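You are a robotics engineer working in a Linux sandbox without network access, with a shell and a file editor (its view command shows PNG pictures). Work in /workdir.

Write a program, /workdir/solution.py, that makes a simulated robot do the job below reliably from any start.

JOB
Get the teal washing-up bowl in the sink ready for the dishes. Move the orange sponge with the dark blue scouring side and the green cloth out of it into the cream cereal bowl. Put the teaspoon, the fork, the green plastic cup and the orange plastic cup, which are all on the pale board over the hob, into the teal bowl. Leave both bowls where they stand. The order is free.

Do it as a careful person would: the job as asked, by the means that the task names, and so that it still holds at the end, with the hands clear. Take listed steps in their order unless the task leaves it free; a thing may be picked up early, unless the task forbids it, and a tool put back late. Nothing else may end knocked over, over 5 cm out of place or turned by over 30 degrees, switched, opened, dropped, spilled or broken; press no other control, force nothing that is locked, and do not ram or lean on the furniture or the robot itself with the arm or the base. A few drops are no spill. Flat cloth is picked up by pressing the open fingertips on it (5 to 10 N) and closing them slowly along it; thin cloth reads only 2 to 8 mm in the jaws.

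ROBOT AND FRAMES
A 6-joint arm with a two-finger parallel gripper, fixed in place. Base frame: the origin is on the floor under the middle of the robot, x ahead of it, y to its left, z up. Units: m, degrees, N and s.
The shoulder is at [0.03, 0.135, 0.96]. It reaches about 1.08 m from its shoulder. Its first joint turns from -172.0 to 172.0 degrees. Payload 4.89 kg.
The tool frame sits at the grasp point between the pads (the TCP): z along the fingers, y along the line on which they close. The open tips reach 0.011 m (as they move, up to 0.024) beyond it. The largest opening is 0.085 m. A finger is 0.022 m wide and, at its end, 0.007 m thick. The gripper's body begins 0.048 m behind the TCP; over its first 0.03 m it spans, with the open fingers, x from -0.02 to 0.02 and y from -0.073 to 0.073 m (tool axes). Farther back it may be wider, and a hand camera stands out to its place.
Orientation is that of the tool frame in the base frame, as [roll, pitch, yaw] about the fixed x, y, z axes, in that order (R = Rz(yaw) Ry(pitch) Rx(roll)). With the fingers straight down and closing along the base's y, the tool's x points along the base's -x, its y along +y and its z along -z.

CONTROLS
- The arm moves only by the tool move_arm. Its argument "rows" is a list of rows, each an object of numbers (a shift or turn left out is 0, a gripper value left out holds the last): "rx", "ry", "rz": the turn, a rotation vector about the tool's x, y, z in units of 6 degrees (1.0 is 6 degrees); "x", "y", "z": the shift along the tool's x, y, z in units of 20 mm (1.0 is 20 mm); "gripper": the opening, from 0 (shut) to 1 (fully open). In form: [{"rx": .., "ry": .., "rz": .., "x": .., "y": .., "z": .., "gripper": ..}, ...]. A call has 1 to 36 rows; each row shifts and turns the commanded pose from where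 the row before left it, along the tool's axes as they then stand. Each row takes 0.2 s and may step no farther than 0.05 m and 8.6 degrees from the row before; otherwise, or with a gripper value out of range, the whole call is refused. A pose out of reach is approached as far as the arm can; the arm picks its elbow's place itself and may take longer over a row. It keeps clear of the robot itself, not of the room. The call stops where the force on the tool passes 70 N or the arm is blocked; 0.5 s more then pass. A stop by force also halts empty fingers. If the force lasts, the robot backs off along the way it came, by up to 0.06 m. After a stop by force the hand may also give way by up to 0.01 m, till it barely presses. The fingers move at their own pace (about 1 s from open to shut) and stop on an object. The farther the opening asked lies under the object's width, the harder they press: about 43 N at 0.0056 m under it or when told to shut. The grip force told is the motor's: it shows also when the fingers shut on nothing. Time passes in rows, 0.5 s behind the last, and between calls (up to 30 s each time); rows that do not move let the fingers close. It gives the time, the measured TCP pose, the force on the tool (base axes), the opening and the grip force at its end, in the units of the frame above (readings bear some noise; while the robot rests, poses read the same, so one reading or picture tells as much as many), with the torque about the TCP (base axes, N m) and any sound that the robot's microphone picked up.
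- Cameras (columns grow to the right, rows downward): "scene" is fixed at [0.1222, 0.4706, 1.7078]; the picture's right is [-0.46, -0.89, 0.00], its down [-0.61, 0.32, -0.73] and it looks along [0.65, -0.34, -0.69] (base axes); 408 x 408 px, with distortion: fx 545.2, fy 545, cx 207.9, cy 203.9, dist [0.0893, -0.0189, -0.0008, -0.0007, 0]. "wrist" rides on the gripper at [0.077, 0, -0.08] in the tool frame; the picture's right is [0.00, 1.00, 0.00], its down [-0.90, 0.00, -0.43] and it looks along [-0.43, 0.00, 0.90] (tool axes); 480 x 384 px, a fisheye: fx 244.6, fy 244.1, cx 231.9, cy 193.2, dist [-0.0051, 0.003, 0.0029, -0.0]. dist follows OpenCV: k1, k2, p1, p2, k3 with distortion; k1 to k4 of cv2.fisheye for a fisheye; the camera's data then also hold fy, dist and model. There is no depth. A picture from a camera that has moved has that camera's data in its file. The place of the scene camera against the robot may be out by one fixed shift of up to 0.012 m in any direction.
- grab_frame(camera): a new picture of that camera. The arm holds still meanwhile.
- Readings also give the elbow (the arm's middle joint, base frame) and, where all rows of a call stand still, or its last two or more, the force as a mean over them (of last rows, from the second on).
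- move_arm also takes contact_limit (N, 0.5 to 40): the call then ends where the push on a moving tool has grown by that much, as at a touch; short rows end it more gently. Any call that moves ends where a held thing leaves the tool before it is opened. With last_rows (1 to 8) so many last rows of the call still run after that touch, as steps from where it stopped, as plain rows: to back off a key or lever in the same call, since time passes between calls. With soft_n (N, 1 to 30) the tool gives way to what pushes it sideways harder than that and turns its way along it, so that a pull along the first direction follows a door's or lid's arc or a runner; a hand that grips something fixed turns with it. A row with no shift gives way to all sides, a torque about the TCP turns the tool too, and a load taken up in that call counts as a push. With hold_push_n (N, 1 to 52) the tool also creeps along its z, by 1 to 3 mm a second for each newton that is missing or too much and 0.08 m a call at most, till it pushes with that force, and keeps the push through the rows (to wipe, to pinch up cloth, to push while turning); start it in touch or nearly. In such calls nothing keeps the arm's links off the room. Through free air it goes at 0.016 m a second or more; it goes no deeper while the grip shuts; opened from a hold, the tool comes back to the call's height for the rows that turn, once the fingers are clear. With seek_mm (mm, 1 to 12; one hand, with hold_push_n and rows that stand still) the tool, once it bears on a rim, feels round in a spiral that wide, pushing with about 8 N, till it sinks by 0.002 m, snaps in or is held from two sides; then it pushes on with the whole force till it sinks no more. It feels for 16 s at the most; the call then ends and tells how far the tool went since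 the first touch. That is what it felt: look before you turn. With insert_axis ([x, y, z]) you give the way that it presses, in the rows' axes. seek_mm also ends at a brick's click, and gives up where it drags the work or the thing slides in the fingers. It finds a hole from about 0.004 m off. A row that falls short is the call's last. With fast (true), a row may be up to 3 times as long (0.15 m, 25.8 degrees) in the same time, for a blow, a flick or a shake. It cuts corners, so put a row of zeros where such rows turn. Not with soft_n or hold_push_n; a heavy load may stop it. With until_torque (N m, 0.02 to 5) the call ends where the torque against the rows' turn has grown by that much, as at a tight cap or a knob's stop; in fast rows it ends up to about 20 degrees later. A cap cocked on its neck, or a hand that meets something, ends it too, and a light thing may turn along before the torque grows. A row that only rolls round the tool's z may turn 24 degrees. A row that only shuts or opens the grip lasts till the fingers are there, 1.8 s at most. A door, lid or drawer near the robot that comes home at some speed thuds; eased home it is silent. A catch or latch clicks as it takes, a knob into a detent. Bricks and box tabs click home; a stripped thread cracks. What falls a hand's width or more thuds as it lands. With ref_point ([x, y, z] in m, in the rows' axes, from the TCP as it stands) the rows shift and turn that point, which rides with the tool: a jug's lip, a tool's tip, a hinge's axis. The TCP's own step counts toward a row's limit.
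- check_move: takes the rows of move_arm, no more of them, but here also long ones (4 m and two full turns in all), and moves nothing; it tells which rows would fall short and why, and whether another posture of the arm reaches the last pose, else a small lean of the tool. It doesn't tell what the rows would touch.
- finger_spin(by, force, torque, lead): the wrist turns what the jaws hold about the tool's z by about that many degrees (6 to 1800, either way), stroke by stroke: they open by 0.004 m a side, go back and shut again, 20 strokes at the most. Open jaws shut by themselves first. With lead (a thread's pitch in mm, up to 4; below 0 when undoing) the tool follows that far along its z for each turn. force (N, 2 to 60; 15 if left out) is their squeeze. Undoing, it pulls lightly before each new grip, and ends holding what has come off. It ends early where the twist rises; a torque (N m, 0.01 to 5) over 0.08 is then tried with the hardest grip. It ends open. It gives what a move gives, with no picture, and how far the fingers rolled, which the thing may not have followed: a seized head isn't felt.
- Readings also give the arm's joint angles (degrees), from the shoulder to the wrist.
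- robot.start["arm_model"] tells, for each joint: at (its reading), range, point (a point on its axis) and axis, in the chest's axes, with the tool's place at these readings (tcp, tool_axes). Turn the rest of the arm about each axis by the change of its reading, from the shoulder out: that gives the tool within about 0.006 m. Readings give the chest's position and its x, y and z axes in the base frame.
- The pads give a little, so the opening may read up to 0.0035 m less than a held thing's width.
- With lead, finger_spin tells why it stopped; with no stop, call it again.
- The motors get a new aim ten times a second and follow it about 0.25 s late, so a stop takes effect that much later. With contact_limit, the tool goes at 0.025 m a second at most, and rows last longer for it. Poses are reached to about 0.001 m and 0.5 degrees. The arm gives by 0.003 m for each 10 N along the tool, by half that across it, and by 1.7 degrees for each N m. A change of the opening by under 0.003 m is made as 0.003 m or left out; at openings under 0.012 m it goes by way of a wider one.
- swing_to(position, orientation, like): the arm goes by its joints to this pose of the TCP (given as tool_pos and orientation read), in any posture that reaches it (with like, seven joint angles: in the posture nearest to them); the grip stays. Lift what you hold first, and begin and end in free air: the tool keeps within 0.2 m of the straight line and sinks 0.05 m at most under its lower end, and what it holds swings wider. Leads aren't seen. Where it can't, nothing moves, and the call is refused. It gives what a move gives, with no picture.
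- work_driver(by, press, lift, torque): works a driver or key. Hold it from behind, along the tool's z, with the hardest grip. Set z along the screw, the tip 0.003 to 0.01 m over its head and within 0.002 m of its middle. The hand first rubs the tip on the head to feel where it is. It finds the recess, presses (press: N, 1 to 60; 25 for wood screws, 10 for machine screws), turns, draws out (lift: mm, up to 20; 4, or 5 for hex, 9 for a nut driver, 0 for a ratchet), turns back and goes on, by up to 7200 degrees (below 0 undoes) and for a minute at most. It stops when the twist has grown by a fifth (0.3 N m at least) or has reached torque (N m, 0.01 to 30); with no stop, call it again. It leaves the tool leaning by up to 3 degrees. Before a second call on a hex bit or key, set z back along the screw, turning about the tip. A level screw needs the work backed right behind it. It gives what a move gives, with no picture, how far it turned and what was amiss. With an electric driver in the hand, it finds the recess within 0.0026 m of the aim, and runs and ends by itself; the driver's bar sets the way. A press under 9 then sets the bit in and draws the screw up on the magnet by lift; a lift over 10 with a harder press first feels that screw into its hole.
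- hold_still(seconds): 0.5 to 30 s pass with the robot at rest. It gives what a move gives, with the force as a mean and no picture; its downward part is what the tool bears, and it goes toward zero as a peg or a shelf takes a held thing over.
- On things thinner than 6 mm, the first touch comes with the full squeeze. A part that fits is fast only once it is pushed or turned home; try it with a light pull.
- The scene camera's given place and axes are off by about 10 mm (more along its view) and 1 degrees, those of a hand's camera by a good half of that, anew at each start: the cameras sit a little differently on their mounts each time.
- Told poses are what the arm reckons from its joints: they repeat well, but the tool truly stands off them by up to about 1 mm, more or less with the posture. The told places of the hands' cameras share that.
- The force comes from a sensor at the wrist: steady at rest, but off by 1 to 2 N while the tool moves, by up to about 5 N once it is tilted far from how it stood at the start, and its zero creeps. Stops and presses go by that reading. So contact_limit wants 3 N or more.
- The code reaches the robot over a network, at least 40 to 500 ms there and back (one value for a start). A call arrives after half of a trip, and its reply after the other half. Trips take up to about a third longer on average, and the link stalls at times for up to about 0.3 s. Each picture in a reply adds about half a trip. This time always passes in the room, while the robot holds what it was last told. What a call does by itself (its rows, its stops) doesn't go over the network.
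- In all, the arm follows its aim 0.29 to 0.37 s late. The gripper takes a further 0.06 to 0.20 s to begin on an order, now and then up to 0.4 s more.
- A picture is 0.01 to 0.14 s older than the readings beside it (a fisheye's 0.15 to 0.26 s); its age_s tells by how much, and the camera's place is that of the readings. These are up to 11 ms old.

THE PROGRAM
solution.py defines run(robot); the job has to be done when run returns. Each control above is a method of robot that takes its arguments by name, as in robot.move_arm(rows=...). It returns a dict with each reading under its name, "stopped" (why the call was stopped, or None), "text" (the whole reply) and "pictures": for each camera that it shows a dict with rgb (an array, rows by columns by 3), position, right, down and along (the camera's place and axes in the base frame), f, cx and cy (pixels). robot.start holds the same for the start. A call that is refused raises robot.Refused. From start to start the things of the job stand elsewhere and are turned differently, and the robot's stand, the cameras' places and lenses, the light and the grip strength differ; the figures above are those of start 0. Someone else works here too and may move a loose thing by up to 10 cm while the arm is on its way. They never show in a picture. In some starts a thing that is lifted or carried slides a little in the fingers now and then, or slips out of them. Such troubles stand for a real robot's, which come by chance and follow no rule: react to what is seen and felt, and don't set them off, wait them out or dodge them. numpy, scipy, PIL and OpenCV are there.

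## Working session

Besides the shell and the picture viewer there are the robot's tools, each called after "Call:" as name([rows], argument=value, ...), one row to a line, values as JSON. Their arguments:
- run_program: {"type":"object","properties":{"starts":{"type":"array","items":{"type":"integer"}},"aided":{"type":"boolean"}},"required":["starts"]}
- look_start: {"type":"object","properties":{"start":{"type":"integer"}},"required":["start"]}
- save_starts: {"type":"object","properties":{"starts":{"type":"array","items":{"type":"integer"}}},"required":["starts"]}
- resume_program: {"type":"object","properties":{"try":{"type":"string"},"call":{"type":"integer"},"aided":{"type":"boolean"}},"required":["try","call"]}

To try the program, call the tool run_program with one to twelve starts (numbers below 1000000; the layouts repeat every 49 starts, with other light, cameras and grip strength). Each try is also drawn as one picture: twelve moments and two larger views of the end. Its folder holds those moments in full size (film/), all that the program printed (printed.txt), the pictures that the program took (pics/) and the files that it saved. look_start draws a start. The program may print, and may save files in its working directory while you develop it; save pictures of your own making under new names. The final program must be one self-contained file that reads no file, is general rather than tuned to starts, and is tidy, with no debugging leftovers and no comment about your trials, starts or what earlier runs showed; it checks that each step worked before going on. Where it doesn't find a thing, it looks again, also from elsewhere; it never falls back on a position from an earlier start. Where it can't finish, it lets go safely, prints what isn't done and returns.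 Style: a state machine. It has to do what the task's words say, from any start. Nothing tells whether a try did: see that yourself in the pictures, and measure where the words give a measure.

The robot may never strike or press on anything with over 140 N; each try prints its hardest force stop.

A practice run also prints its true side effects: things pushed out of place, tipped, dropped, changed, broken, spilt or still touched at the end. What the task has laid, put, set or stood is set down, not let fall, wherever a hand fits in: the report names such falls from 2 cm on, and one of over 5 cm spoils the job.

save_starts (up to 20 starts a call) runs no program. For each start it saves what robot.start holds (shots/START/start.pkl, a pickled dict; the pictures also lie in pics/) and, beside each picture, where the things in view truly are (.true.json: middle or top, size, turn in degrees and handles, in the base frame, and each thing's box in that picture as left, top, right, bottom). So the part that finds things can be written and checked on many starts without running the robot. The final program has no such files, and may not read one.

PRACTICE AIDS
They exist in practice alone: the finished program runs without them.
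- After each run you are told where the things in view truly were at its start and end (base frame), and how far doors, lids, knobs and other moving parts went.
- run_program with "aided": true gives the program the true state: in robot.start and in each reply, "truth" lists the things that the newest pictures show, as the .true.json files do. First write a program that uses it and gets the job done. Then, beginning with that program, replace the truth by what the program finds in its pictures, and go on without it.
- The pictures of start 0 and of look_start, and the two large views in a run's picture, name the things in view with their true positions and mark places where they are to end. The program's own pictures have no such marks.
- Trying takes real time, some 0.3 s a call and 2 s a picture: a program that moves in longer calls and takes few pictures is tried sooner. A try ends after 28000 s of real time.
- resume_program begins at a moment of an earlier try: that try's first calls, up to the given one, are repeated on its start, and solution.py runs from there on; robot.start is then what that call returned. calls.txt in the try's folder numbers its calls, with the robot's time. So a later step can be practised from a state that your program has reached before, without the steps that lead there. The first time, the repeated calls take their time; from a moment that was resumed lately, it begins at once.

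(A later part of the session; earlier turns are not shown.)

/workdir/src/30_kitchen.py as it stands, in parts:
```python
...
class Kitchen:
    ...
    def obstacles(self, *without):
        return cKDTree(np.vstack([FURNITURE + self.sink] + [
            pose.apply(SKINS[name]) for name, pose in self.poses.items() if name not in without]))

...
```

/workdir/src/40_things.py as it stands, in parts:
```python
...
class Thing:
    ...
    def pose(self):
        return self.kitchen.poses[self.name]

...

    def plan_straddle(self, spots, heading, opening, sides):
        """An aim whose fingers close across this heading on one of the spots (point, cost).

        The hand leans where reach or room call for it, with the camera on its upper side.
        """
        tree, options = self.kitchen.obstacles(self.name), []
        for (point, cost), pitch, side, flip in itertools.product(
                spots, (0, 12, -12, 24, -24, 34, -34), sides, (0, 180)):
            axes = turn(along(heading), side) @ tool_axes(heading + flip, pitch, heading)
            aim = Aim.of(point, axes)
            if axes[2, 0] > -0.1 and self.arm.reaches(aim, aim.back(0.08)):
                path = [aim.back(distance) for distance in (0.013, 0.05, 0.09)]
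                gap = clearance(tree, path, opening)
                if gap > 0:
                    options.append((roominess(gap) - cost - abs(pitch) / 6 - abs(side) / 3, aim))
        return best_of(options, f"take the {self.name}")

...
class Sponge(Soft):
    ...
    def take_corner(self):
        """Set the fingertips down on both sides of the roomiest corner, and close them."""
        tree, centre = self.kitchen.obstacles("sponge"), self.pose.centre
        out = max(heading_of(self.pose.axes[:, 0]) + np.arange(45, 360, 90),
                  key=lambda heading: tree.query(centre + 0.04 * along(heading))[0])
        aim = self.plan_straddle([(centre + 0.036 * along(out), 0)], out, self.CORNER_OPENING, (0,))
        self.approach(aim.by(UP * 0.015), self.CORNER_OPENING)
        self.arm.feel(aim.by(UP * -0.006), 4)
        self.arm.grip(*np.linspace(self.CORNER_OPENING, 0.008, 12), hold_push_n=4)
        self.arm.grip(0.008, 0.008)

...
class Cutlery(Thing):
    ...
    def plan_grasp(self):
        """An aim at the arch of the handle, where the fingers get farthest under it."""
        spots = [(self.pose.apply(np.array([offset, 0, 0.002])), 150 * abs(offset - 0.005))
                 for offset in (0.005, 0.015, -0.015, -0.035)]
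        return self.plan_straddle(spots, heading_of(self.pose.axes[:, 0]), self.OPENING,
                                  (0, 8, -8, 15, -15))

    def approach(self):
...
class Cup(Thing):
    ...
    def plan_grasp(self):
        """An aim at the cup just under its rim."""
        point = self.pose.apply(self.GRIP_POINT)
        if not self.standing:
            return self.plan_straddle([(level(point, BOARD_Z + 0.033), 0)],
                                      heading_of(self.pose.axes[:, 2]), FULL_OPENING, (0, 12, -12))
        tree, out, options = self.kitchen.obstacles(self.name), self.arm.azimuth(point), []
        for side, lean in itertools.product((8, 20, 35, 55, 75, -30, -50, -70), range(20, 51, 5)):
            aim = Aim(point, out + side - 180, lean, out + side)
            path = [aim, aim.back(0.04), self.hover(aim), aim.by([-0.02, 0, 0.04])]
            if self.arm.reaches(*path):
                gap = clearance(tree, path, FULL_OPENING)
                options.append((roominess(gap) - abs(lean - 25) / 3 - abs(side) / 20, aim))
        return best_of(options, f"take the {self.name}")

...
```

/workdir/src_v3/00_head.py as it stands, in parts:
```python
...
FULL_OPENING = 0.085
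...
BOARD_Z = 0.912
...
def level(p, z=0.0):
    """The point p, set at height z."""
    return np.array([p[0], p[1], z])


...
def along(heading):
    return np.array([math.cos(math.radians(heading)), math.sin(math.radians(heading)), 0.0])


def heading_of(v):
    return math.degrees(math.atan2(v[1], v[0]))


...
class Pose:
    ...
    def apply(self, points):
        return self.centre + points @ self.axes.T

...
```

```bash
cd /workdir; cat src/12_fit.py src/14_cutlery.py src/16_soft.py
```

```text
@dataclass
class Shape:
    """A convex thing: its colours, its hull, and test points on it and just beside it."""
    colours: tuple
    hull: np.ndarray
    inner: np.ndarray
    beside: np.ndarray = None


CUP_HEIGHT = 0.1
CUP_WALL = [(0.026, -0.05), (0.037, 0.05)]
CUP_POINTS = (rings(CUP_WALL), rings([(0.022, -0.04), (0.027, 0.0), (0.032, 0.045)], 8),
              rings([(0.046, 0.05)], 12))
SPONGE_HALF = np.array([0.04, 0.041, 0.011])

SHAPES = {
    "basin": Shape(("teal",), rings([(0.132, 0.869)]),
                   rings([(0.12, 0.868)], 24), rings([(0.155, 0.875)], 24)),
    "bowl": Shape(("cream",), rings([(0.075, 0.978), (0.06, 0.94), (0.035, 0.913)]),
                  rings([(0.066, 0.975), (0.045, 0.96)], 16), rings([(0.09, 0.98)], 24)),
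    "green cup": Shape(("green",), *CUP_POINTS),
    "orange cup": Shape(("orange",), *CUP_POINTS),
    "sponge": Shape(("orange", "blue"), corners(*[(-h, h) for h in SPONGE_HALF]),
                    0.9 * SPONGE_HALF * corners(*[np.linspace(-1, 1, n) for n in (6, 6, 2)])),
}

# What a fit may change: shifts along x, y and z, then turns about them.
IN_PLAN, TURNING_IN_PLAN, IN_SPACE = (0, 1), (0, 1, 5), (0, 1, 2, 3, 4, 5)


def plan_grid(middle, half_x, half_y, step):
    return middle + corners(np.arange(-half_x, half_x + 1e-6, step),
                            np.arange(-half_y, half_y + 1e-6, step), (0.0,))


def likely_spots(views, shape, spots, count=3):
    """The few spots, well apart, at which the upright shape covers most of its colour."""
    score = np.zeros(len(spots))
    for view in views:
        mask = view.mask(shape.colours)
        score += view.sample(mask, view.project(spots[:, None] + shape.inner)).mean(1)
        if shape.beside is not None:
            score -= view.sample(mask, view.project(spots[:, None] + shape.beside)).mean(1)
    best = []
    while len(best) < count and score.max() > 0.2:
        best.append(spots[score.argmax()])
        score[np.linalg.norm(spots - best[-1], axis=1) < 0.04] = 0
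    return best


def outline(view, shape, pose, count=64):
    """Evenly spaced points of the shape's outline (own frame), with their picture normals."""
    pixels = view.project(pose.apply(shape.hull))
    a = cv2.convexHull(pixels.astype(np.float32), returnPoints=False)[:, 0]
    b = np.roll(a, -1)
    sides = pixels[b] - pixels[a]
    lengths = np.linalg.norm(sides, axis=1) + 1e-9
    ends = np.cumsum(lengths)
    s = (np.arange(count) + 0.5) * ends[-1] / count
    i = np.searchsorted(ends, s)
    part = ((ends[i] - s) / lengths[i])[:, None]
    points = shape.hull[a[i]] * part + shape.hull[b[i]] * (1 - part)
    return points, unit(sides[i, ::-1] * [1, -1])


def trace(view, shape, pose, reach):
    """Seek the thing's edge within reach pixels of its expected outline.

    Gives the outline points with an edge, their normals, the edges, and how many are in sight.
    """
    points, normals = outline(view, shape, pose)
    pixels = view.project(pose.apply(points))
    offsets = np.arange(-reach - 4, reach + 4.1, 0.5)
    lines = pixels[:, None] + normals[:, None] * offsets[:, None]
    clear = ndimage.minimum_filter1d(view.sample(view.clear, lines), 13, axis=1) > 0.99
    step = ndimage.correlate1d(view.sample(view.mask(shape.colours), lines),
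                               np.r_[np.ones(7), 0, -np.ones(7)] / 7, axis=1)
    slope = np.linalg.norm(np.gradient(view.sample(view.rgb, lines), axis=1), axis=2)
    merit = (step > 0.45) * clear * (abs(offsets) <= reach) * slope / (1 + (offsets / reach) ** 2)
    weight = slope ** 2 * (abs(offsets - offsets[merit.argmax(1), None]) <= 2) + 1e-12
    edges = pixels + normals * ((weight @ offsets) / weight.sum(1))[:, None]
    found = merit.max(1) > 0
    return points[found], normals[found], edges[found], clear[:, len(offsets) // 2].sum()


def shifted(pose, free, values):
    change = np.zeros(6)
    change[list(free)] = values
    return Pose(pose.centre + change[:3], Rotation.from_rotvec(change[3:]).as_matrix() @ pose.axes)


def misfit(view, pose, traced, mount=None):
    points, normals, edges, _ = traced
    return ((view.project(pose.apply(points), mount) - edges) * normals).sum(1)


def fit(views, shape, pose, free=IN_PLAN, reaches=(16, 10, 6, 3)):
    """Draw the shape's outline onto the edges. Gives the pose and the share that matches."""
    scale = np.array([0.01] * 3 + [0.25] * 3)[list(free)]
    for reach in reaches:
        traces = [trace(view, shape, pose, reach) for view in views]

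        def residuals(x):
            moved = shifted(pose, free, x * scale)
            return np.concatenate([x] + [misfit(v, moved, t) for v, t in zip(views, traces)])

        x = least_squares(residuals, np.zeros(len(free)), loss="cauchy", f_scale=reach / 3,
                          max_nfev=12).x
        pose = shifted(pose, free, x * scale)
    matched = sum((abs(misfit(v, pose, t)) < 2).sum() for v, t in zip(views, traces))
    return pose, matched / max(sum(t[3] for t in traces), 28)


def find_upright(views, shape, spots, least=0.45):
    """The pose of a thing standing at one of these spots, or None."""
    fits = [fit(views, shape, upright(spot)) for spot in likely_spots(views, shape, spots)]
    pose, share = max(fits, key=lambda f: f[1], default=(None, 0))
    return pose if share >= least else None


def calibrate(views, things):
    """Set the camera's mount so that the standing things agree in all views."""
    camera, spread = views[0].camera, np.array([0.004] * 3 + [0.008] * 3)
    names = list(things)
    for reach in (12, 6, 3, 3):
        traces = [(k, view, trace(view, SHAPES[name], things[name], reach))
                  for k, name in enumerate(names) for view in views]

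        def poses(x):
            return [shifted(things[name], IN_PLAN, 0.01 * x[6 + 2 * k:8 + 2 * k])
                    for k, name in enumerate(names)]

        def residuals(x):
            moved = poses(x)
            return np.concatenate([x] + [misfit(view, moved[k], traced, x[:6] * spread)
                                         for k, view, traced in traces])

        x = least_squares(residuals, np.r_[camera.mount / spread, np.zeros(2 * len(names))],
                          loss="cauchy", f_scale=reach / 3, max_nfev=15).x
        camera.mount = x[:6] * spread
        things.update(zip(names, poses(x)))


# Outlines of the cutlery: (distance from the middle toward the head, half width).
CUTLERY = {
    "fork": [(-0.0975, 0.005), (-0.085, 0.006), (-0.02, 0.0045), (0.025, 0.004), (0.04, 0.011),
             (0.055, 0.0125), (0.0975, 0.011)],
    "teaspoon": [(-0.07, 0.004), (-0.06, 0.0055), (-0.01, 0.003), (0.022, 0.003), (0.032, 0.011),
                 (0.046, 0.0145), (0.062, 0.011), (0.07, 0.003)],
}
CUTLERY_RISE = 0.007
CELL = 0.0015


class PlanMap:
    """A square patch of a level surface, as an image: rows run along x and columns along y."""

    def __init__(self, middle, half):
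        self.size = 2 * int(half / CELL) + 1
        self.origin = middle - CELL * (self.size // 2) * np.array([1, 1, 0])
        rows, columns = np.indices((self.size, self.size))
        self.points = self.origin + CELL * np.stack([rows, columns, 0 * rows], -1)

    def clutter(self, views, surface, covers):
        """How unlike the plain surface each cell looks (0 to 1), and how well it is seen.

        surface marks the cells of the plain surface; covers are point sets that hide it.
        """
        total, weights = 0.0, 1e-6
        for view in views:
            pixels = view.project(self.points)
            hidden = cv2.morphologyEx(view.mask(("green", "lime", "orange")), cv2.MORPH_OPEN,
                                      np.ones((13, 13)))
            for points in covers:
                hidden = np.maximum(hidden, view.silhouette(points))
            seen = view.clear * (1 - cv2.dilate(hidden, np.ones((7, 7))))
            known = ((view.sample(seen, pixels) > 0.99) & surface).astype(np.float32)
            shade = np.log(view.sample(view.rgb, pixels).mean(2) + 0.03)
            around = cv2.GaussianBlur(shade * known, (0, 0), 12)
            around /= cv2.GaussianBlur(known, (0, 0), 12) + 1e-9
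            filled = np.clip(np.where(known > 0, shade, around) * 70 + 245, 0, 255).astype(np.uint8)
            plain = (cv2.medianBlur(filled, 41) - 245.0) / 70
            grain = np.hypot(*np.gradient(cv2.GaussianBlur(shade, (0, 0), 0.7)))
            odd = np.clip(abs(shade - plain) / 0.2, 0, 1) + np.clip(grain / 0.05, 0, 1)
            weight = known * unit(view.pose().centre - self.points)[..., 2].clip(0) ** 6
            total, weights = total + weight * odd / 2, weights + weight
        return (total / weights).astype(np.float32), (weights > 0.01).astype(np.float32)

    def steel(self, view, surface):
        """Like clutter, for the washing-up bowl: there steel shows as a lack of teal."""
        pixels = view.project(self.points)
        cups = cv2.morphologyEx(view.mask(("green", "lime", "orange")), cv2.MORPH_OPEN,
                                np.ones((9, 9)))
        seen = view.sample(view.clear * (1 - cv2.dilate(cups, np.ones((7, 7)))), pixels) > 0.99
        rgb = view.sample(view.rgb, pixels)
        redness = rgb[..., 0] / (rgb[..., 1] + 0.02)
        return np.clip((redness - 0.3) / 0.3, 0, 1), (seen & surface).astype(np.float32)

    @staticmethod
    def stencil(name, heading):
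        """The piece's outline at this heading, filled, in the middle of a small image."""
        half = np.array(CUTLERY[name])
        edge = np.vstack([half, half[::-1] * [1, -1]]) @ turn(UP, heading)[:2, :2].T
        image = np.zeros((151, 151), np.uint8)
        cv2.fillPoly(image, [((edge[:, ::-1] / CELL + 75) * 16).round().astype(np.int32)], 255,
                     cv2.LINE_AA, 4)
        return image.astype(np.float32) / 255

    def best_match(self, name, evidence, headings, allowed):
        """The pose at which the piece has most evidence on it and least beside it."""
        best = (-np.inf, None)
        for heading in headings:
            body = self.stencil(name, heading)
            margin = cv2.dilate(body, np.ones((13, 13))) - cv2.dilate(body, np.ones((5, 5)))
            score = cv2.filter2D(evidence, -1, body / body.sum() - 0.4 * margin / margin.sum(),
                                 borderType=cv2.BORDER_CONSTANT)
            cell = np.unravel_index(np.where(allowed, score, -np.inf).argmax(), score.shape)
            if score[cell] > best[0]:
                best = (score[cell], upright(self.points[cell], heading))
        return best

    def settle(self, name, pose, odd, seen):
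        """The best pose near this one. Unseen cells count for more here than in the search."""
        near = np.linalg.norm(self.points - pose.centre, axis=-1) < 0.03
        headings = heading_of(pose.axes[:, 0]) + np.arange(-5, 6)
        return self.best_match(name, (odd - 0.65) * seen, headings, near)[1]

    def search(self, name, odd, seen):
        """The piece's best score anywhere, and its pose there."""
        score, rough = self.best_match(name, (odd - 0.35) * seen, np.arange(0, 360, 8), seen > 0)
        return score, self.settle(name, rough, odd, seen)

    def profile(self, name, pose, odd, seen):
        """The clutter on each centimetre of the piece's length; NaN where that is not seen."""
        x, y, _ = np.moveaxis(pose.local(self.points), -1, 0)
        on = (abs(y) < np.interp(x, *zip(*CUTLERY[name])) + 0.003) & (seen > 0)
        end = round(CUTLERY[name][-1][0] / 0.01)
        stretches = [odd[on & (abs(x - 0.01 * k) < 0.008)] for k in range(1 - end, end)]
        return np.array([cells.mean() if len(cells) > 50 else np.nan for cells in stretches])

    def bare(self, name, pose, odd, seen):
        """Whether plain surface shows where a stretch of the piece should be."""
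        return (self.profile(name, pose, odd, seen)[1:-1] < 0.2).any()

    def beside(self, name, pose):
        """True on the cells that this piece leaves free."""
        local = abs(pose.local(self.points))
        return (local[..., 0] > CUTLERY[name][-1][0] + 0.004) | (local[..., 1] > 0.016)

    def find_cutlery(self, names, odd, seen):
        """Poses of the pieces. Each may claim its clutter first; the deal that explains most wins."""
        deals = []
        for order in itertools.permutations(names):
            left, deal, worth = seen, {}, 0.0
            for name in order:
                score, pose = self.search(name, odd, left)
                profile = self.profile(name, pose, odd, left)
                if score >= 0.25:
                    deal[name] = pose
                    worth += np.nan_to_num(np.minimum(profile, 0.6) - 0.4, nan=-0.07).sum()
                    left = left * self.beside(name, pose)
            deals.append((worth, deal))
        return max(deals, key=lambda d: d[0])[1]


def block(middle, half, heights, step):
    """A block of spots around a place, indexed by x, y and height."""
    axis = np.arange(-half, half + 1e-6, step)
    return level(middle) + corners(axis, axis, heights).reshape(len(axis), len(axis), -1, 3)


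def colour_blobs(views, colours, spots):
    """Clusters of the spots that have the colour in every view that sees them, largest first."""
    seen = np.zeros(spots.shape[:-1])
    hits = np.zeros(spots.shape[:-1])
    for view in views:
        pixels = view.project(spots.reshape(len(spots), -1, 3))
        clear = view.sample(view.clear, pixels).reshape(seen.shape) > 0.99
        seen += clear
        hits += clear & (view.sample(view.mask(colours), pixels).reshape(seen.shape) > 0.5)
    labels, _ = ndimage.label((hits == seen) & (hits >= min(2, len(views))))
    sizes = np.bincount(labels.ravel())[1:]
    return [spots[labels == k + 1] for k in np.argsort(-sizes) if sizes[k] >= 20]


def find_tilted(views, shape, spots, attitudes, least):
    """The pose of a thing in this block of spots, near one of these attitudes, or None."""

    def cover(pose):
        return sum(view.sample(view.mask(shape.colours), view.project(pose.apply(shape.inner)))
                   .mean() for view in views)

    fits = []
    for blob in colour_blobs(views, shape.colours, spots)[:3]:
        seeds = sorted((Pose(blob.mean(0), axes) for axes in attitudes), key=cover)[-5:]
        fits += [fit(views, shape, seed, IN_SPACE) for seed in seeds]
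    pose, share = max(fits, key=lambda f: f[1], default=(None, 0))
    return pose if share >= least else None
```

```bash
cd /workdir; cat src/20_arm.py src/30_kitchen.py src/50_job.py; cat dev/wrap.py; cat dev/lg.sh
```

```text
# ------------------------------------------------------------------------------ motion

class Trouble(Exception):
    """A step did not work; the state machine looks again and retries."""


@dataclass(frozen=True)
class Aim:
    """A pose of the hand. The hand camera stands out toward the heading spin + 180."""
    point: np.ndarray
    spin: float
    lean: float = 0.0
    toward: float = 0.0

    @classmethod
    def of(cls, point, axes):
        lean, toward = math.degrees(math.acos(min(1, -axes[2, 2]))), heading_of(axes[:, 2])
        spin = heading_of((axes.T @ tool_axes(0, lean, toward))[0] * [1, -1, 0])
        return cls(np.array(point, float), spin, lean, toward)

    @cached_property
    def pose(self):
        return Pose(self.point, tool_axes(self.spin, self.lean, self.toward))

    def at(self, point):
        return replace(self, point=np.array(point, float))

    def at_height(self, z):
        return self.at(level(self.point, z))

    def by(self, shift):
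        return self.at(self.point + shift)

    def back(self, distance):
        return self.by(-distance * self.pose.axes[:, 2])

    def turned(self, angle):
        """Turned about the vertical, which keeps a held thing as level as it was."""
        return replace(self, spin=self.spin + angle, toward=self.toward + angle)


def hand_balls(opening):
    """The hand and its camera as balls in the tool frame: centres and radii."""
    half, tip = opening / 2, tip_reach(opening)
    balls = [(0, 0, z, 0.044) for z in (-0.1, -0.14, -0.19, -0.24)] + [(0.07, 0, -0.098, 0.028)]
    for x, y in itertools.product((-1, 1), repeat=2):
        balls += [(0.006 * x, (half + 0.003) * y, tip - 0.005, 0.005),
                  (0.005 * x, (half + 0.005) * y, tip - 0.024, 0.007),
                  (0.007 * x, (half + 0.014) * y, tip - 0.052, 0.012),
                  (0.005 * x, (half / 4 + 0.046) * y, -0.072, 0.016)]
    balls = np.array(balls)
    return balls[:, :3], balls[:, 3]


def clearance(tree, aims, opening):
    """The least gap between the hand, at any of these aims, and the obstacle points."""
    centres, radii = hand_balls(opening)
    return (tree.query(np.array([aim.pose.apply(centres) for aim in aims]))[0] - radii).min()


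class Arm:
    """The robot's arm: what it can reach, and moves along straight lines."""

    def __init__(self, robot):
        self.robot = robot
        model, chest = robot.start["arm_model"], np.array(robot.start["chest position"])
        joints, axes = np.array(model["point"]) + chest, unit(model["axis"])
        self.base = level(joints[0], joints[1][2])
        self.length = sum(np.linalg.norm(np.cross(joints[b] - joints[a], axes[1]))
                          for a, b in ((1, 3), (3, 4)))
        self.side = (joints[5] - self.base) @ axes[1]
        self.neck = (joints[4] - joints[6]) @ axes[5]
        self.hand = (np.array(model["tcp"]) + chest - joints[5]) @ axes[6]
        self.opening = min(robot.start["width"], FULL_OPENING)
        self.note(robot.start)

    def note(self, reply):
        axes = Rotation.from_euler("xyz", reply["orientation"], degrees=True).as_matrix()
        self.aim = Aim.of(reply["tool_pos"], axes)
        self.width, self.squeeze = reply["width"], reply["grasp_force"]

    @property
    def gripping(self):
        return self.width > 0.001 and self.squeeze > 2

    def azimuth(self, point):
        return heading_of(point - self.base)

    def posture(self, aim):
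        """The arm's spare reach, the first joint's angle and the wrist's roll at this aim."""
        x, _, z = aim.pose.axes.T
        wrist = aim.point - self.hand * z - self.base
        swing = heading_of(wrist) - math.degrees(math.asin(self.side / math.hypot(*wrist[:2])))
        neck = unit(np.cross(z, along(swing + 90)))
        forearm = wrist - self.neck * neck
        roll = heading_of((-x @ neck, -x @ np.cross(z, neck)))
        return self.length - math.hypot(forearm @ along(swing), forearm[2]), swing, roll

    def reaches(self, *aims):
        return all(spare > 0.01 and abs(roll) < 171 for spare, _, roll in map(self.posture, aims))

    def within_reach(self, aim):
        """The aim, drawn toward the robot as far as need be."""
        while self.posture(aim)[0] <= 0.01:
            aim = aim.by(-0.005 * along(self.azimuth(aim.point)))
        return aim

    def coordinates(self, aim):
        """Point, spin and lean as numbers to interpolate; the spin keeps off the wrist's stop."""
        _, swing, roll = self.posture(aim)
        spin = swing - roll + wrap(aim.spin - swing + roll)
        return np.r_[aim.point, spin, aim.lean * along(aim.toward)[:2]]

    def rows(self, aims, step):
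        rows, pose, here = [], self.aim.pose, self.coordinates(self.aim)
        for there in map(self.coordinates, aims):
            d = there - here
            count = max(np.linalg.norm(d[:3]) / step, (abs(d[3]) + math.hypot(*d[4:])) / 8, 1)
            for c in np.linspace(here, there, math.ceil(count) + 1)[1:]:
                to = Aim(c[:3], c[3], math.hypot(*c[4:]), heading_of(c[4:])).pose
                twist = Rotation.from_matrix(pose.axes.T @ to.axes).as_rotvec(degrees=True)
                values = np.r_[pose.local(to.centre) / 0.02, twist / 6]
                rows.append(dict(zip(("x", "y", "z", "rx", "ry", "rz"), map(float, values))))
                pose = to
            here = there
        return rows

    def send(self, rows, **options):
        """Run rows. Tells whether a touch ended them; any other stop is trouble."""
        rows = [{"gripper": float(self.opening / FULL_OPENING), **row} for row in rows]
        for first in range(0, len(rows), 36):
            reply = self.robot.move_arm(rows=rows[first:first + 36], **options)
            self.note(reply)
            if reply["stopped"]:
                if "contact_limit" in options and "as was asked" in reply["stopped"]:
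                    return True
                raise Trouble(reply["stopped"])
        return False

    def move(self, *aims, step=0.04, opening=None, within=0.012):
        """Go through free air, by way of these aims, and come to rest."""
        self.opening = self.opening if opening is None else opening
        self.send(self.rows(aims, step) + [{}])
        if np.linalg.norm(self.aim.point - aims[-1].point) > within:
            raise Trouble("the arm fell short of its aim")

    def travel(self, aim, height, **options):
        """Rise to a safe height, cross over, and go down to the aim."""
        ends = [self.within_reach(end.at_height(height)) if end.point[2] < height - 0.004 else end
                for end in (self.aim, aim)]
        self.move(*ends, aim, **options)

    def feel(self, aim, limit=3.0, step=0.005):
        """Go slowly toward the aim; tells whether something was touched on the way."""
        return self.send(self.rows([aim], step), contact_limit=limit)

    def touch_down(self, expected, farthest):
        """Feel down for a hard surface. An early touch may be noise, so it is tried again."""
        for _ in range(3):
            touched = self.feel(farthest)
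            if not touched or self.aim.point[2] < expected.point[2] + 0.006:
                break
        return touched

    def grip(self, *openings, **options):
        self.opening = openings[-1]
        self.send([{"gripper": float(o / FULL_OPENING)} for o in openings], **options)


# ----------------------------------------------------------------------------- kitchen

CUPS = ("orange cup", "green cup")
BASIN_WALL = [(0.075, BASIN_FLOOR_Z), (0.083, 0.785), (0.1, 0.834), (0.113, 0.87),
              (0.12, BASIN_RIM_Z), (0.137, 0.876)]
BOWL_WALL = [(0.035, 0.92), (0.058, 0.94), (0.075, BOWL_RIM_Z)]

# Points on the things (own frames) and on the furniture (from the sink) to keep the hand off.
SKINS = {
    "basin": rings(strung(BASIN_WALL), 120),
    "bowl": rings(strung(BOWL_WALL), 72),
    **dict.fromkeys(CUPS, rings(strung(CUP_WALL + [(0, CUP_HEIGHT / 2)]), 36)),
    **{name: strung([(x, side * y, 0) for side in (1, -1) for x, y in half[::side]])
       for name, half in CUTLERY.items()},
    "sponge": corners(*[np.linspace(-h, h, 9) for h in SPONGE_HALF]),
}
SPOUT = strung([(0.092, -0.055, 0.99), (0.1, -0.055, 1.025), (0.15, -0.056, 1.04),
                (0.2, -0.057, 1.01), (0.207, -0.057, 0.87)])
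FURNITURE = np.vstack([
    (SPOUT[:, None] + 0.012 * np.vstack([np.eye(3), -np.eye(3)])).reshape(-1, 3),
    corners((0.159, 0.18), np.arange(0.24, 0.63, 0.01), np.arange(0.9, 1.055, 0.01)),
    corners((0.234,), np.arange(-0.33, 0.66, 0.015), np.arange(0.9, 1.2, 0.015)),
    corners(np.arange(-0.5, 0.24, 0.02), (-0.325,), np.arange(0.86, 1.5, 0.02)),
])

CRUISE_Z = 1.08


class Kitchen:
    """The robot's picture of the place, and the looks that keep it up to date."""

    def __init__(self, robot):
        self.robot, self.arm, self.camera = robot, Arm(robot), Camera()
        self.sink = None
        self.poses = {}
        self.carried = None

    @property
    def board(self):
        return upright(level(self.sink + BOARD_FROM_SINK, BOARD_Z), BOARD_HEADING)

    @property
    def basin(self):
        return self.poses["basin"].centre

    @property
    def bowl(self):
        return self.poses["bowl"].centre

    @property
    def way_in(self):
        """A point over the washing-up bowl that is clear of the tap."""
        return level(self.basin + [-0.03, 0, 0], 1.0)

    def on_board(self, points, inset=0.0):
        return (abs(self.board.local(points)[..., :2]) < BOARD_HALF - inset).all(-1)

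    def in_basin(self, points):
        return apart(points, self.basin) < 0.115

    def put_away(self, name):
        return name in self.poses and self.in_basin(self.poses[name].centre)

    def ground(self, points):
        """The height of whatever a thing would rest on at these points."""
        z = np.where(self.on_board(points), BOARD_Z, HOB_Z)
        for middle, wall in ((self.basin, BASIN_WALL), (self.bowl, BOWL_WALL)):
            r = apart(points, middle)
            z = np.where(r < wall[-1][0], np.interp(r, *zip(*wall)), z)
        return z

    def gate(self, aim):
        """The place in free air from which the hand goes down to this aim."""
        if self.in_basin(aim.point):
            return aim.at(self.way_in)
        return self.arm.within_reach(aim.at_height(CRUISE_Z + 0.04))

    def obstacles(self, *without):
        return cKDTree(np.vstack([FURNITURE + self.sink] + [
            pose.apply(SKINS[name]) for name, pose in self.poses.items() if name not in without]))

    def withdraw(self):
        """Draw the hand back along its fingers, and up into free air."""
        arm = self.arm
        if arm.aim.point[2] < CRUISE_Z - 0.01:
            path = [arm.aim.back(0.05)]
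            if self.in_basin(arm.aim.point):
                path += [path[0].at_height(max(path[0].point[2], 0.96)), arm.aim.at(self.way_in)]
            path.append(path[-1].at_height(CRUISE_Z + 0.04))
            arm.move(*map(arm.within_reach, path), step=0.02, within=0.05)

    def snap(self):
        picture = self.robot.grab_frame(camera="wrist")["pictures"]["wrist"]
        view = View(picture, self.camera, self.arm.aim.pose, self.arm.width,
                    self.carried.colours if self.carried else ())
        self.notice_moves(view)
        return view

    def notice_moves(self, view):
        """Keep track of what stands on the board, in case somebody has moved it."""
        for name in ("bowl",) + CUPS:
            old = self.poses.get(name)
            if old and self.on_board(old.centre) and old.axes[2, 2] > 0.9:
                new = find_upright([view], SHAPES[name], plan_grid(old.centre, 0.12, 0.12, 0.01), 0.7)
                if new and apart(new.centre, old.centre) > 0.02:
                    self.poses[name] = new

    def overhead(self, point, z):
        """An aim at height z from which the camera looks straight down on the point."""
        toward = self.arm.azimuth(point) + 8
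        aim = Aim(level(point, z) - 0.036 * along(toward), toward - 180, 25, toward)
        return self.arm.within_reach(aim)

    def look_from(self, aim):
        self.arm.travel(self.arm.within_reach(aim), CRUISE_Z, opening=FULL_OPENING)
        return self.snap()

    def look_over(self, point, z):
        return self.look_from(self.overhead(point, z))

    def look_around(self):
        """Wide views of the counter, one by one: without moving, then from several places."""
        yield self.snap()
        yield View(self.robot.grab_frame(camera="scene")["pictures"]["scene"], Camera())
        for y in (0.0, -0.2, 0.2):
            yield self.look_over(np.array([0.6, y, 0.0]), 1.24)

    def look_at_basin(self):
        view = self.look_over(self.basin + [-0.03, 0.01, 0], CRUISE_Z)
        self.follow("basin", [view])
        return view

    def look_at_bowl(self):
        view = self.look_over(self.bowl + [0, -0.02, 0], 1.12)
        self.follow("bowl", [view])
        return view

    def look_at_board(self):
        return [self.look_over(self.board.centre + shift, 1.14)
                for shift in ([0, -0.13, 0], [0.02, 0.06, 0], [-0.12, 0.03, 0])]

    def follow(self, name, views):
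        """Find a bowl again, at or near its last place; if it is hidden, that place stands."""
        spots = plan_grid(self.poses[name].centre, 0.12, 0.12, 0.01)
        self.poses[name] = find_upright(views, SHAPES[name], spots) or self.poses[name]

    def balance_colours(self, view):
        """Take the board to be a neutral grey."""
        spots = self.board.apply(plan_grid(np.array([-0.03, 0.05, 0]), 0.13, 0.11, 0.015))
        pixels = view.project(spots)
        rgb = view.sample(view.rgb, pixels)[view.sample(view.clear, pixels) > 0.99] + 1e-3
        self.camera.gain = self.camera.gain / np.median(rgb / rgb.mean(1, keepdims=True), 0)

    def board_clutter(self, views):
        plan = PlanMap(self.board.centre + UP * CUTLERY_RISE, 0.21)
        covers = [pose.apply(SHAPES[name].hull) for name, pose in self.poses.items()
                  if name in ("bowl",) + CUPS]
        return plan, *plan.clutter(views, self.on_board(plan.points, 0.006), covers)

    def cutlery_on_board(self, views):
        plan, odd, seen = self.board_clutter(views)
        return plan.find_cutlery([name for name in CUTLERY if not self.put_away(name)], odd, seen)


# ----------------------------------------------------------------------- state machine

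class State(Enum):
    LOCATE = auto()
    SURVEY = auto()
    CHOOSE = auto()
    FIND = auto()
    GRASP = auto()
    LIFT = auto()
    PLACE = auto()
    VERIFY = auto()
    RECOVER = auto()
    LET_GO = auto()
    REVIEW = auto()
    PARK = auto()
    DONE = auto()


class Job:
    """Each state is a method that does its step and names the next state, or raises Trouble."""

    MOST_TRIES = 6
    AFTER_TROUBLE = {State.RECOVER: State.LET_GO, State.LET_GO: State.PARK, State.PARK: State.DONE}

    def __init__(self, robot):
        self.robot, self.kitchen = robot, Kitchen(robot)
        self.arm = self.kitchen.arm
        self.things = [kind(name, self.kitchen) for kind, name in (
            (Cloth, "cloth"), (Sponge, "sponge"), (Cutlery, "teaspoon"), (Cutlery, "fork"),
            (Cup, "green cup"), (Cup, "orange cup"))]
        self.thing = None
        self.done, self.tries = set(), Counter()

    def run(self):
        state = State.LOCATE
        while state is not State.DONE:
            try:
                state = getattr(self, state.name.lower())()
            except (Trouble, self.robot.Refused) as trouble:
                print(f"{state.name}: {trouble}")
                state = self.AFTER_TROUBLE.get(state, State.RECOVER)
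        left = [thing.name for thing in self.things if thing not in self.done]
        print(f"Not done, not seen in its bowl: {', '.join(left)}." if left else "The job is done.")

    def another_try(self, step, most=MOST_TRIES):
        self.tries[step] += 1
        return self.tries[step] <= most

    def locate(self):
        """Find the washing-up bowl roughly; it tells where the sink and the hob are."""
        if not self.another_try(State.LOCATE, 3):
            return State.DONE
        self.kitchen.poses = {}
        spots = plan_grid(np.array([0.8, 0.0, 0.0]), 0.35, 0.6, 0.015)
        for view in self.kitchen.look_around():
            basin = find_upright([view], SHAPES["basin"], spots, 0.4)
            if basin:
                self.kitchen.sink = basin.centre
                return State.SURVEY
        raise Trouble("the teal bowl is not in sight")

    def survey(self):
        """Look from several sides, calibrate the hand camera, and note what stands where."""
        kitchen, arm = self.kitchen, self.arm
        board, rise = kitchen.board.centre, 0.025 * (self.tries[State.LOCATE] - 1)
        first = arm.within_reach(Aim(kitchen.sink + [-0.14, 0.31, 1.16 + rise], 0))
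        arm.move(arm.aim.at([arm.aim.point[0], first.point[1], 1.22]), opening=FULL_OPENING)
        kitchen.balance_colours(kitchen.look_from(first))
        views = [kitchen.snap(), kitchen.look_from(first.by([0, -0.09, 0]).turned(-85)),
                 kitchen.look_over(board + [0.02, 0.04, 0], 1.14 + rise),
                 kitchen.look_over(board + [0, -0.16, 0], 1.14 + rise),
                 kitchen.look_over(kitchen.sink + [-0.03, 0.01, 0], CRUISE_Z + rise)]
        middles = {"basin": kitchen.sink, "bowl": level(board),
                   **dict.fromkeys(CUPS, board + UP * CUP_HEIGHT / 2)}
        poses = {name: upright(spot) for name, middle in middles.items() for spot in
                 likely_spots(views, SHAPES[name], plan_grid(middle, 0.21, 0.21, 0.01), 1)}
        if poses:
            calibrate(views, poses)
        poses = {name: pose for name, pose in poses.items() if fit(views, SHAPES[name], pose)[1] > 0.3}
        if not {"basin", "bowl"} <= set(poses):
            raise Trouble("the two bowls are not both in sight")
        kitchen.poses, kitchen.sink = poses, poses["basin"].centre
        poses.update(kitchen.cutlery_on_board(views[:4]))
        return State.CHOOSE

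    def choose(self):
        for thing in self.things:
            if thing not in self.done and self.another_try(thing):
                self.thing = thing
                return State.FIND
        return State.REVIEW

    def find(self):
        """A thing that is nowhere to be picked up may have landed in its bowl already."""
        print(f"Moving the {self.thing.name}.")
        return State.GRASP if self.thing.find() else State.VERIFY

    def grasp(self):
        self.thing.grasp()
        self.thing.take_in_hand()
        return State.LIFT

    def lift(self):
        self.thing.lift()
        self.thing.check_hold()
        return State.PLACE

    def place(self):
        self.thing.place()
        return State.VERIFY

    def verify(self):
        if not self.thing.arrived():
            raise Trouble(f"the {self.thing.name} is not seen in its bowl")
        self.done.add(self.thing)
        return State.CHOOSE

    def recover(self):
        """Get clear; then go on with a thing that is still in the hand, or look for it anew."""
        kitchen, arm = self.kitchen, self.arm
        if self.thing is None:
            return State.LOCATE
        if kitchen.carried and arm.gripping:
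            kitchen.withdraw()
            return State.PLACE if self.another_try(self.thing) else State.LET_GO
        if arm.gripping:
            arm.grip(min(arm.width + 0.02, FULL_OPENING))
        kitchen.carried = None
        if self.thing not in self.done:
            self.thing.remember(None)
        kitchen.withdraw()
        return State.CHOOSE

    def let_go(self):
        """Give up on the thing in the hand, without dropping it."""
        if self.kitchen.carried and self.arm.gripping:
            self.thing.put_back()
        self.kitchen.carried = None
        self.kitchen.withdraw()
        return State.CHOOSE

    def review(self):
        """Look whether everything is in its bowl; what is not gets a second round."""
        if not self.another_try(State.REVIEW, 2):
            return State.PARK
        for name in CUTLERY:
            self.kitchen.poses.pop(name, None)
        left = self.kitchen.cutlery_on_board(self.kitchen.look_at_board())
        self.done = {thing for thing in self.things if thing.name not in left and thing.arrived()}
        if len(self.done) == len(self.things) or self.tries[State.REVIEW] > 1:
            return State.PARK
        for thing in self.things:
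            self.tries[thing] = self.MOST_TRIES // 2
        return State.CHOOSE

    def park(self):
        self.arm.travel(self.kitchen.overhead(self.kitchen.sink + [-0.25, 0.2, 0], 1.22), CRUISE_Z)
        return State.DONE


def run(robot):
    Job(robot).run()


# ---- development wrapper
import pickle, time, traceback, os, builtins
NAMES = {'scouring sponge': 'sponge', 'cereal bowl': 'bowl', 'microfibre cloth': 'cloth', 'teaspoon': 'spoon', 'washing-up bowl': 'basin', 'fork': 'fork', 'plastic cup': 'cup'}
def instrument(robot):
    log = open('log.txt', 'w'); n = [0]; calls = [0]; last = {}; box = {}
    def say(*a):
        builtins.print(*a, file=log); log.flush()
    globals()['say'] = say
    globals()['print'] = lambda *a: (say('#', *a), builtins.print(str(a[0])[:70]) if isinstance(a[0], str) and (a[0].split(':')[0].isupper() or a[0].startswith(('Not done', 'The job'))) else None)
    def moved(t):
        seen = last.setdefault(t['name'], [])
        if any(np.linalg.norm(np.array(t['centre']) - c) < 0.004 for c in (seen if 'cup' in t['name'] else seen[-1:])): return False
        seen.append(np.array(t['centre'])); return True
    class Proxy:
        def __getattr__(self, name):
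            f = getattr(robot, name)
            if name in ('start', 'Refused'): return f
            def call(**kw):
                r = f(**kw); calls[0] += 1; job = box['job']; k = job.kitchen
                if name != 'grab_frame':
                    say(calls[0], name, len(kw.get('rows', [])), {k: v for k, v in kw.items() if k != 'rows'}, 't', r['t'], r['tool_pos'], 'F', r['ft_force'], 'w', r['width'], r['grasp_force'], (r['stopped'] or '')[:70], [l for l in r['text'].split('\n') if 'sound' in l.lower() or 'heard' in l.lower()] or '')
                else:
                    n[0] += 1; cam = kw['camera']; d = dict(r['pictures'][cam])
                    d.update(tp=k.arm.aim.point, tR=k.arm.aim.pose.axes, width=k.arm.width, truth=r.get('truth'), mount=k.camera.mount, gain=k.camera.gain, held=k.carried.colours if k.carried else (), sink=k.sink, poses={n: (p.centre, p.axes) for n, p in k.poses.items()})
                    pickle.dump(d, open(f'f{n[0]:02d}_{cam}.pkl', 'wb')); box['truth'] = r.get('truth')
                    say(calls[0], 'picture', n[0], cam, *[f"| {NAMES[t['name']]} {t['centre']} {t.get('yaw', '')} {t.get('tilt', '')}" for t in (r.get('truth') or []) if t['name'] in NAMES and moved(t)])
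                return r
            return call
    job = box['job'] = Job(Proxy()); job.box = box
    old = Thing.take_in_hand
    def take(self):
        a = self.arm.aim; p = self.kitchen.poses.get(self.name)
        say('# grip', self.name, a.point.round(4), round(a.spin), round(a.lean), round(a.toward), 'pose', p and (p.centre.round(4), round(heading_of(p.axes[:, 0])))); old(self)
    Thing.take_in_hand = take
    return job
def experiment(job): job.run()
def run(robot):
    job = instrument(robot); say('# cwd', os.getcwd())
    try: experiment(job)
    except Exception: builtins.print(traceback.format_exc()[-900:]); say(traceback.format_exc())
#!/bin/bash
# lg.sh run pattern before after
grep -B${3:-6} -A${4:-4} -E "$2" /workdir/runs/$1/log.txt | sed 's/move_arm //; s/np.float64//g; s/array//g; s/stopped in row/@/; s/the force on the tool.*/TOUCH/; s/the held thing left.*/LEFT/; s/ {} / /; s/contact_limit/cl/' | cut -c1-190
```

```bash
cd /workdir; dev/lg.sh 034_start27 'no room' 6 6 | cut -c1-200 | head -80; ls runs | tail -20
```

```text
60 29 t 142.8 [0.7495, 0.1372, 1.1401] F [-0.2, 0.5, -0.5] w 0.0848 0.1  
61 picture 17 wrist
62 8 t 145.8 [0.7737, 0.3209, 1.1402] F [0.0, -0.4, -0.7] w 0.0848 0.0  
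63 picture 18 wrist
64 7 t 148.6 [0.6349, 0.2894, 1.1409] F [0.5, 0.5, -1.3] w 0.0848 0.0  
65 picture 19 wrist
# GRASP: no room for the hand to take the sponge
# Moving the sponge.
66 35 t 157.9 [0.8253, -0.1599, 0.9986] F [-0.7, -0.1, -0.3] w 0.0848 0.0  
67 picture 20 wrist
68 15 t 162.2 [0.8346, -0.1693, 0.9995] F [-0.5, 0.7, -0.2] w 0.0848 0.1  
69 picture 21 wrist
70 29 t 169.3 [0.7496, 0.1371, 1.1403] F [-0.4, 0.6, -0.4] w 0.0848 0.0  
71 picture 22 wrist
72 8 t 172.3 [0.7735, 0.3206, 1.1394] F [-0.4, 0.9, -0.9] w 0.0848 0.0  
73 picture 23 wrist
74 7 t 175.1 [0.6349, 0.2877, 1.1403] F [-0.3, 1.2, -0.9] w 0.0848 0.1  
75 picture 24 wrist
# GRASP: no room for the hand to take the sponge
# Moving the sponge.
76 35 t 184.4 [0.8247, -0.1585, 0.9991] F [-0.3, 0.1, 0.6] w 0.0848 0.0  
77 picture 25 wrist
78 15 t 188.7 [0.8355, -0.1701, 0.9995] F [-1.0, -0.3, -0.3] w 0.0848 0.0  
79 picture 26 wrist
80 29 t 195.8 [0.7491, 0.1369, 1.141] F [0.1, 1.1, -0.9] w 0.0848 0.0  
81 picture 27 wrist
82 8 t 198.9 [0.7735, 0.3209, 1.1395] F [-0.2, 0.9, -1.0] w 0.0848 0.0  
83 picture 28 wrist
84 7 t 201.7 [0.6352, 0.2881, 1.1403] F [0.2, 0.5, -1.0] w 0.0848 0.1  
85 picture 29 wrist
# GRASP: no room for the hand to take the sponge
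# Moving the sponge.
86 35 t 211.0 [0.8258, -0.1585, 0.9995] F [-0.8, 0.0, 0.0] w 0.0848 0.0  
87 picture 30 wrist
88 15 t 215.2 [0.8349, -0.1698, 0.999] F [0.0, 0.0, 0.5] w 0.0848 0.1  
89 picture 31 wrist
90 29 t 222.4 [0.7492, 0.1364, 1.1411] F [-0.4, 0.0, -1.3] w 0.0848 0.1  
91 picture 32 wrist
92 8 t 225.4 [0.7738, 0.3206, 1.1407] F [0.1, 1.1, -0.7] w 0.0848 0.1  
93 picture 33 wrist
94 7 t 228.1 [0.6354, 0.2891, 1.14] F [0.1, 1.1, -0.3] w 0.0848 0.0  
95 picture 34 wrist
# GRASP: no room for the hand to take the sponge
# Moving the sponge.
96 35 t 237.5 [0.8265, -0.1591, 1.0017] F [-0.3, 0.6, -0.6] w 0.0848 0.0  
97 picture 35 wrist
98 14 t 241.5 [0.8351, -0.1702, 0.9992] F [-0.9, -0.1, -0.3] w 0.0848 0.0  
99 picture 36 wrist
100 29 t 248.7 [0.7495, 0.138, 1.1401] F [-0.1, 1.2, -1.0] w 0.0848 0.2  
101 picture 37 wrist
102 8 t 251.8 [0.7742, 0.3205, 1.1401] F [-0.2, 0.4, -1.8] w 0.0848 0.2  
103 picture 38 wrist
104 7 t 254.5 [0.6348, 0.2886, 1.1404] F [0.2, 0.1, -1.6] w 0.0848 0.0  
105 picture 39 wrist
# GRASP: no room for the hand to take the sponge
106 8 t 258.4 [0.7509, 0.1378, 1.1398] F [-0.3, 0.8, -0.5] w 0.0848 0.0  
107 picture 40 wrist
108 8 t 261.5 [0.7731, 0.3208, 1.1404] F [0.3, 0.5, -1.0] w 0.0848 0.1  
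109 picture 41 wrist
110 7 t 264.3 [0.6348, 0.2878, 1.1395] F [0.2, 0.1, -1.3] w 0.0848 0.1  
111 picture 42 wrist
030_start14
030_start199
030_start210
030_start3
031_start27
031_start28
031_start29
031_start30
032_start27
032_start28
032_start29
032_start30
033_start27
033_start28
033_start29
033_start30
034_start27
034_start28
034_start29
034_start6
```

```bash
cd /workdir; cp -r src src_v4; python3 - <<'E'
import re
p='src/40_things.py'; s=open(p).read()
def rep(a,b):
    global s
    assert s.count(a)==1,(a,s.count(a)); s=s.replace(a,b)
rep('''    def plan_straddle(self, spots, heading, opening, sides):
        """An aim whose fingers close across this heading on one of the spots (point, cost).

        The hand leans where reach or room call for it, with the camera on its upper side.
        """
        tree, options = self.kitchen.obstacles(self.name), []
        for (point, cost), pitch, side, flip in itertools.product(
''','''    def plan_straddle(self, spots, opening, sides):
        """An aim whose fingers close on one of the spots (point, heading, cost), across its heading.

        The hand leans where reach or room call for it, with the camera on its upper side.
        """
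        tree, options = self.kitchen.obstacles(self.name), []
        for (point, heading, cost), pitch, side, flip in itertools.product(
''')
rep('''        """Set the fingertips down on both sides of the roomiest corner, and close them."""
        tree, centre = self.kitchen.obstacles("sponge"), self.pose.centre
        out = max(heading_of(self.pose.axes[:, 0]) + np.arange(45, 360, 90),
                  key=lambda heading: tree.query(centre + 0.04 * along(heading))[0])
        aim = self.plan_straddle([(centre + 0.036 * along(out), 0)], out, self.CORNER_OPENING, (0,))
''','''        """Set the fingertips down on both sides of a corner with room around it, and close them."""
        tree, centre = self.kitchen.obstacles("sponge"), self.pose.centre
        spots = []
        for out in heading_of(self.pose.axes[:, 0]) + np.arange(45, 360, 90):
            room = tree.query(centre + 0.04 * along(out))[0]
            spots.append((centre + 0.036 * along(out), out, -500 * min(room, 0.04)))
        aim = self.plan_straddle(spots, self.CORNER_OPENING, (0,))
''')
rep('''        spots = [(self.pose.apply(np.array([offset, 0, 0.002])), 150 * abs(offset - 0.005))
                 for offset in (0.005, 0.015, -0.015, -0.035)]
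        return self.plan_straddle(spots, heading_of(self.pose.axes[:, 0]), self.OPENING,
                                  (0, 8, -8, 15, -15))
''','''        heading = heading_of(self.pose.axes[:, 0])
        spots = [(self.pose.apply(np.array([offset, 0, 0.002])), heading, 150 * abs(offset - 0.005))
                 for offset in (0.005, 0.015, -0.015, -0.035)]
        return self.plan_straddle(spots, self.OPENING, (0, 8, -8, 15, -15))
''')
rep('''            return self.plan_straddle([(level(point, BOARD_Z + 0.033), 0)],
                                      heading_of(self.pose.axes[:, 2]), FULL_OPENING, (0, 12, -12))
''','''            spot = level(point, BOARD_Z + 0.033), heading_of(self.pose.axes[:, 2]), 0
            return self.plan_straddle([spot], FULL_OPENING, (0, 12, -12))
''')
open(p,'w').write(s)
E
cat src/*.py | awk 'length>100{print NR": "length": "$0}'
```

```text
487: 102:         """Poses of the pieces. Each may claim its clutter first; the deal that explains most wins."""
809: 102:                 new = find_upright([view], SHAPES[name], plan_grid(old.centre, 0.12, 0.12, 0.01), 0.7)
926: 101:         """An aim whose fingers close on one of the spots (point, heading, cost), across its heading.
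970: 102:     """The cloth and the sponge share the cereal bowl: the cloth to the left, the sponge beside it."""
1269: 102:         for heading, aside in itertools.product(range(-180, 180, 5), (0, 0.055, -0.055, 0.07, -0.07)):
1274: 106:             room = cups.query(Pose(level(pose.centre, BASIN_RIM_Z), pose.axes).apply(SKINS[self.name]))[0]
1296: 103:         return self.remember(pose if score >= 0.32 - 0.05 * sum(map(kitchen.put_away, CUPS)) else None)
1380: 104:                     merit = 2 * roominess(room) + roominess(clearance(tree, path, FULL_OPENING) + 0.008)
1381: 107:                     options.append((merit + 6 * along(heading)[0] - abs(side) / 20 - 500 * centre[2], aim))
1477: 103:         poses = {name: pose for name, pose in poses.items() if fit(views, SHAPES[name], pose)[1] > 0.3}
```

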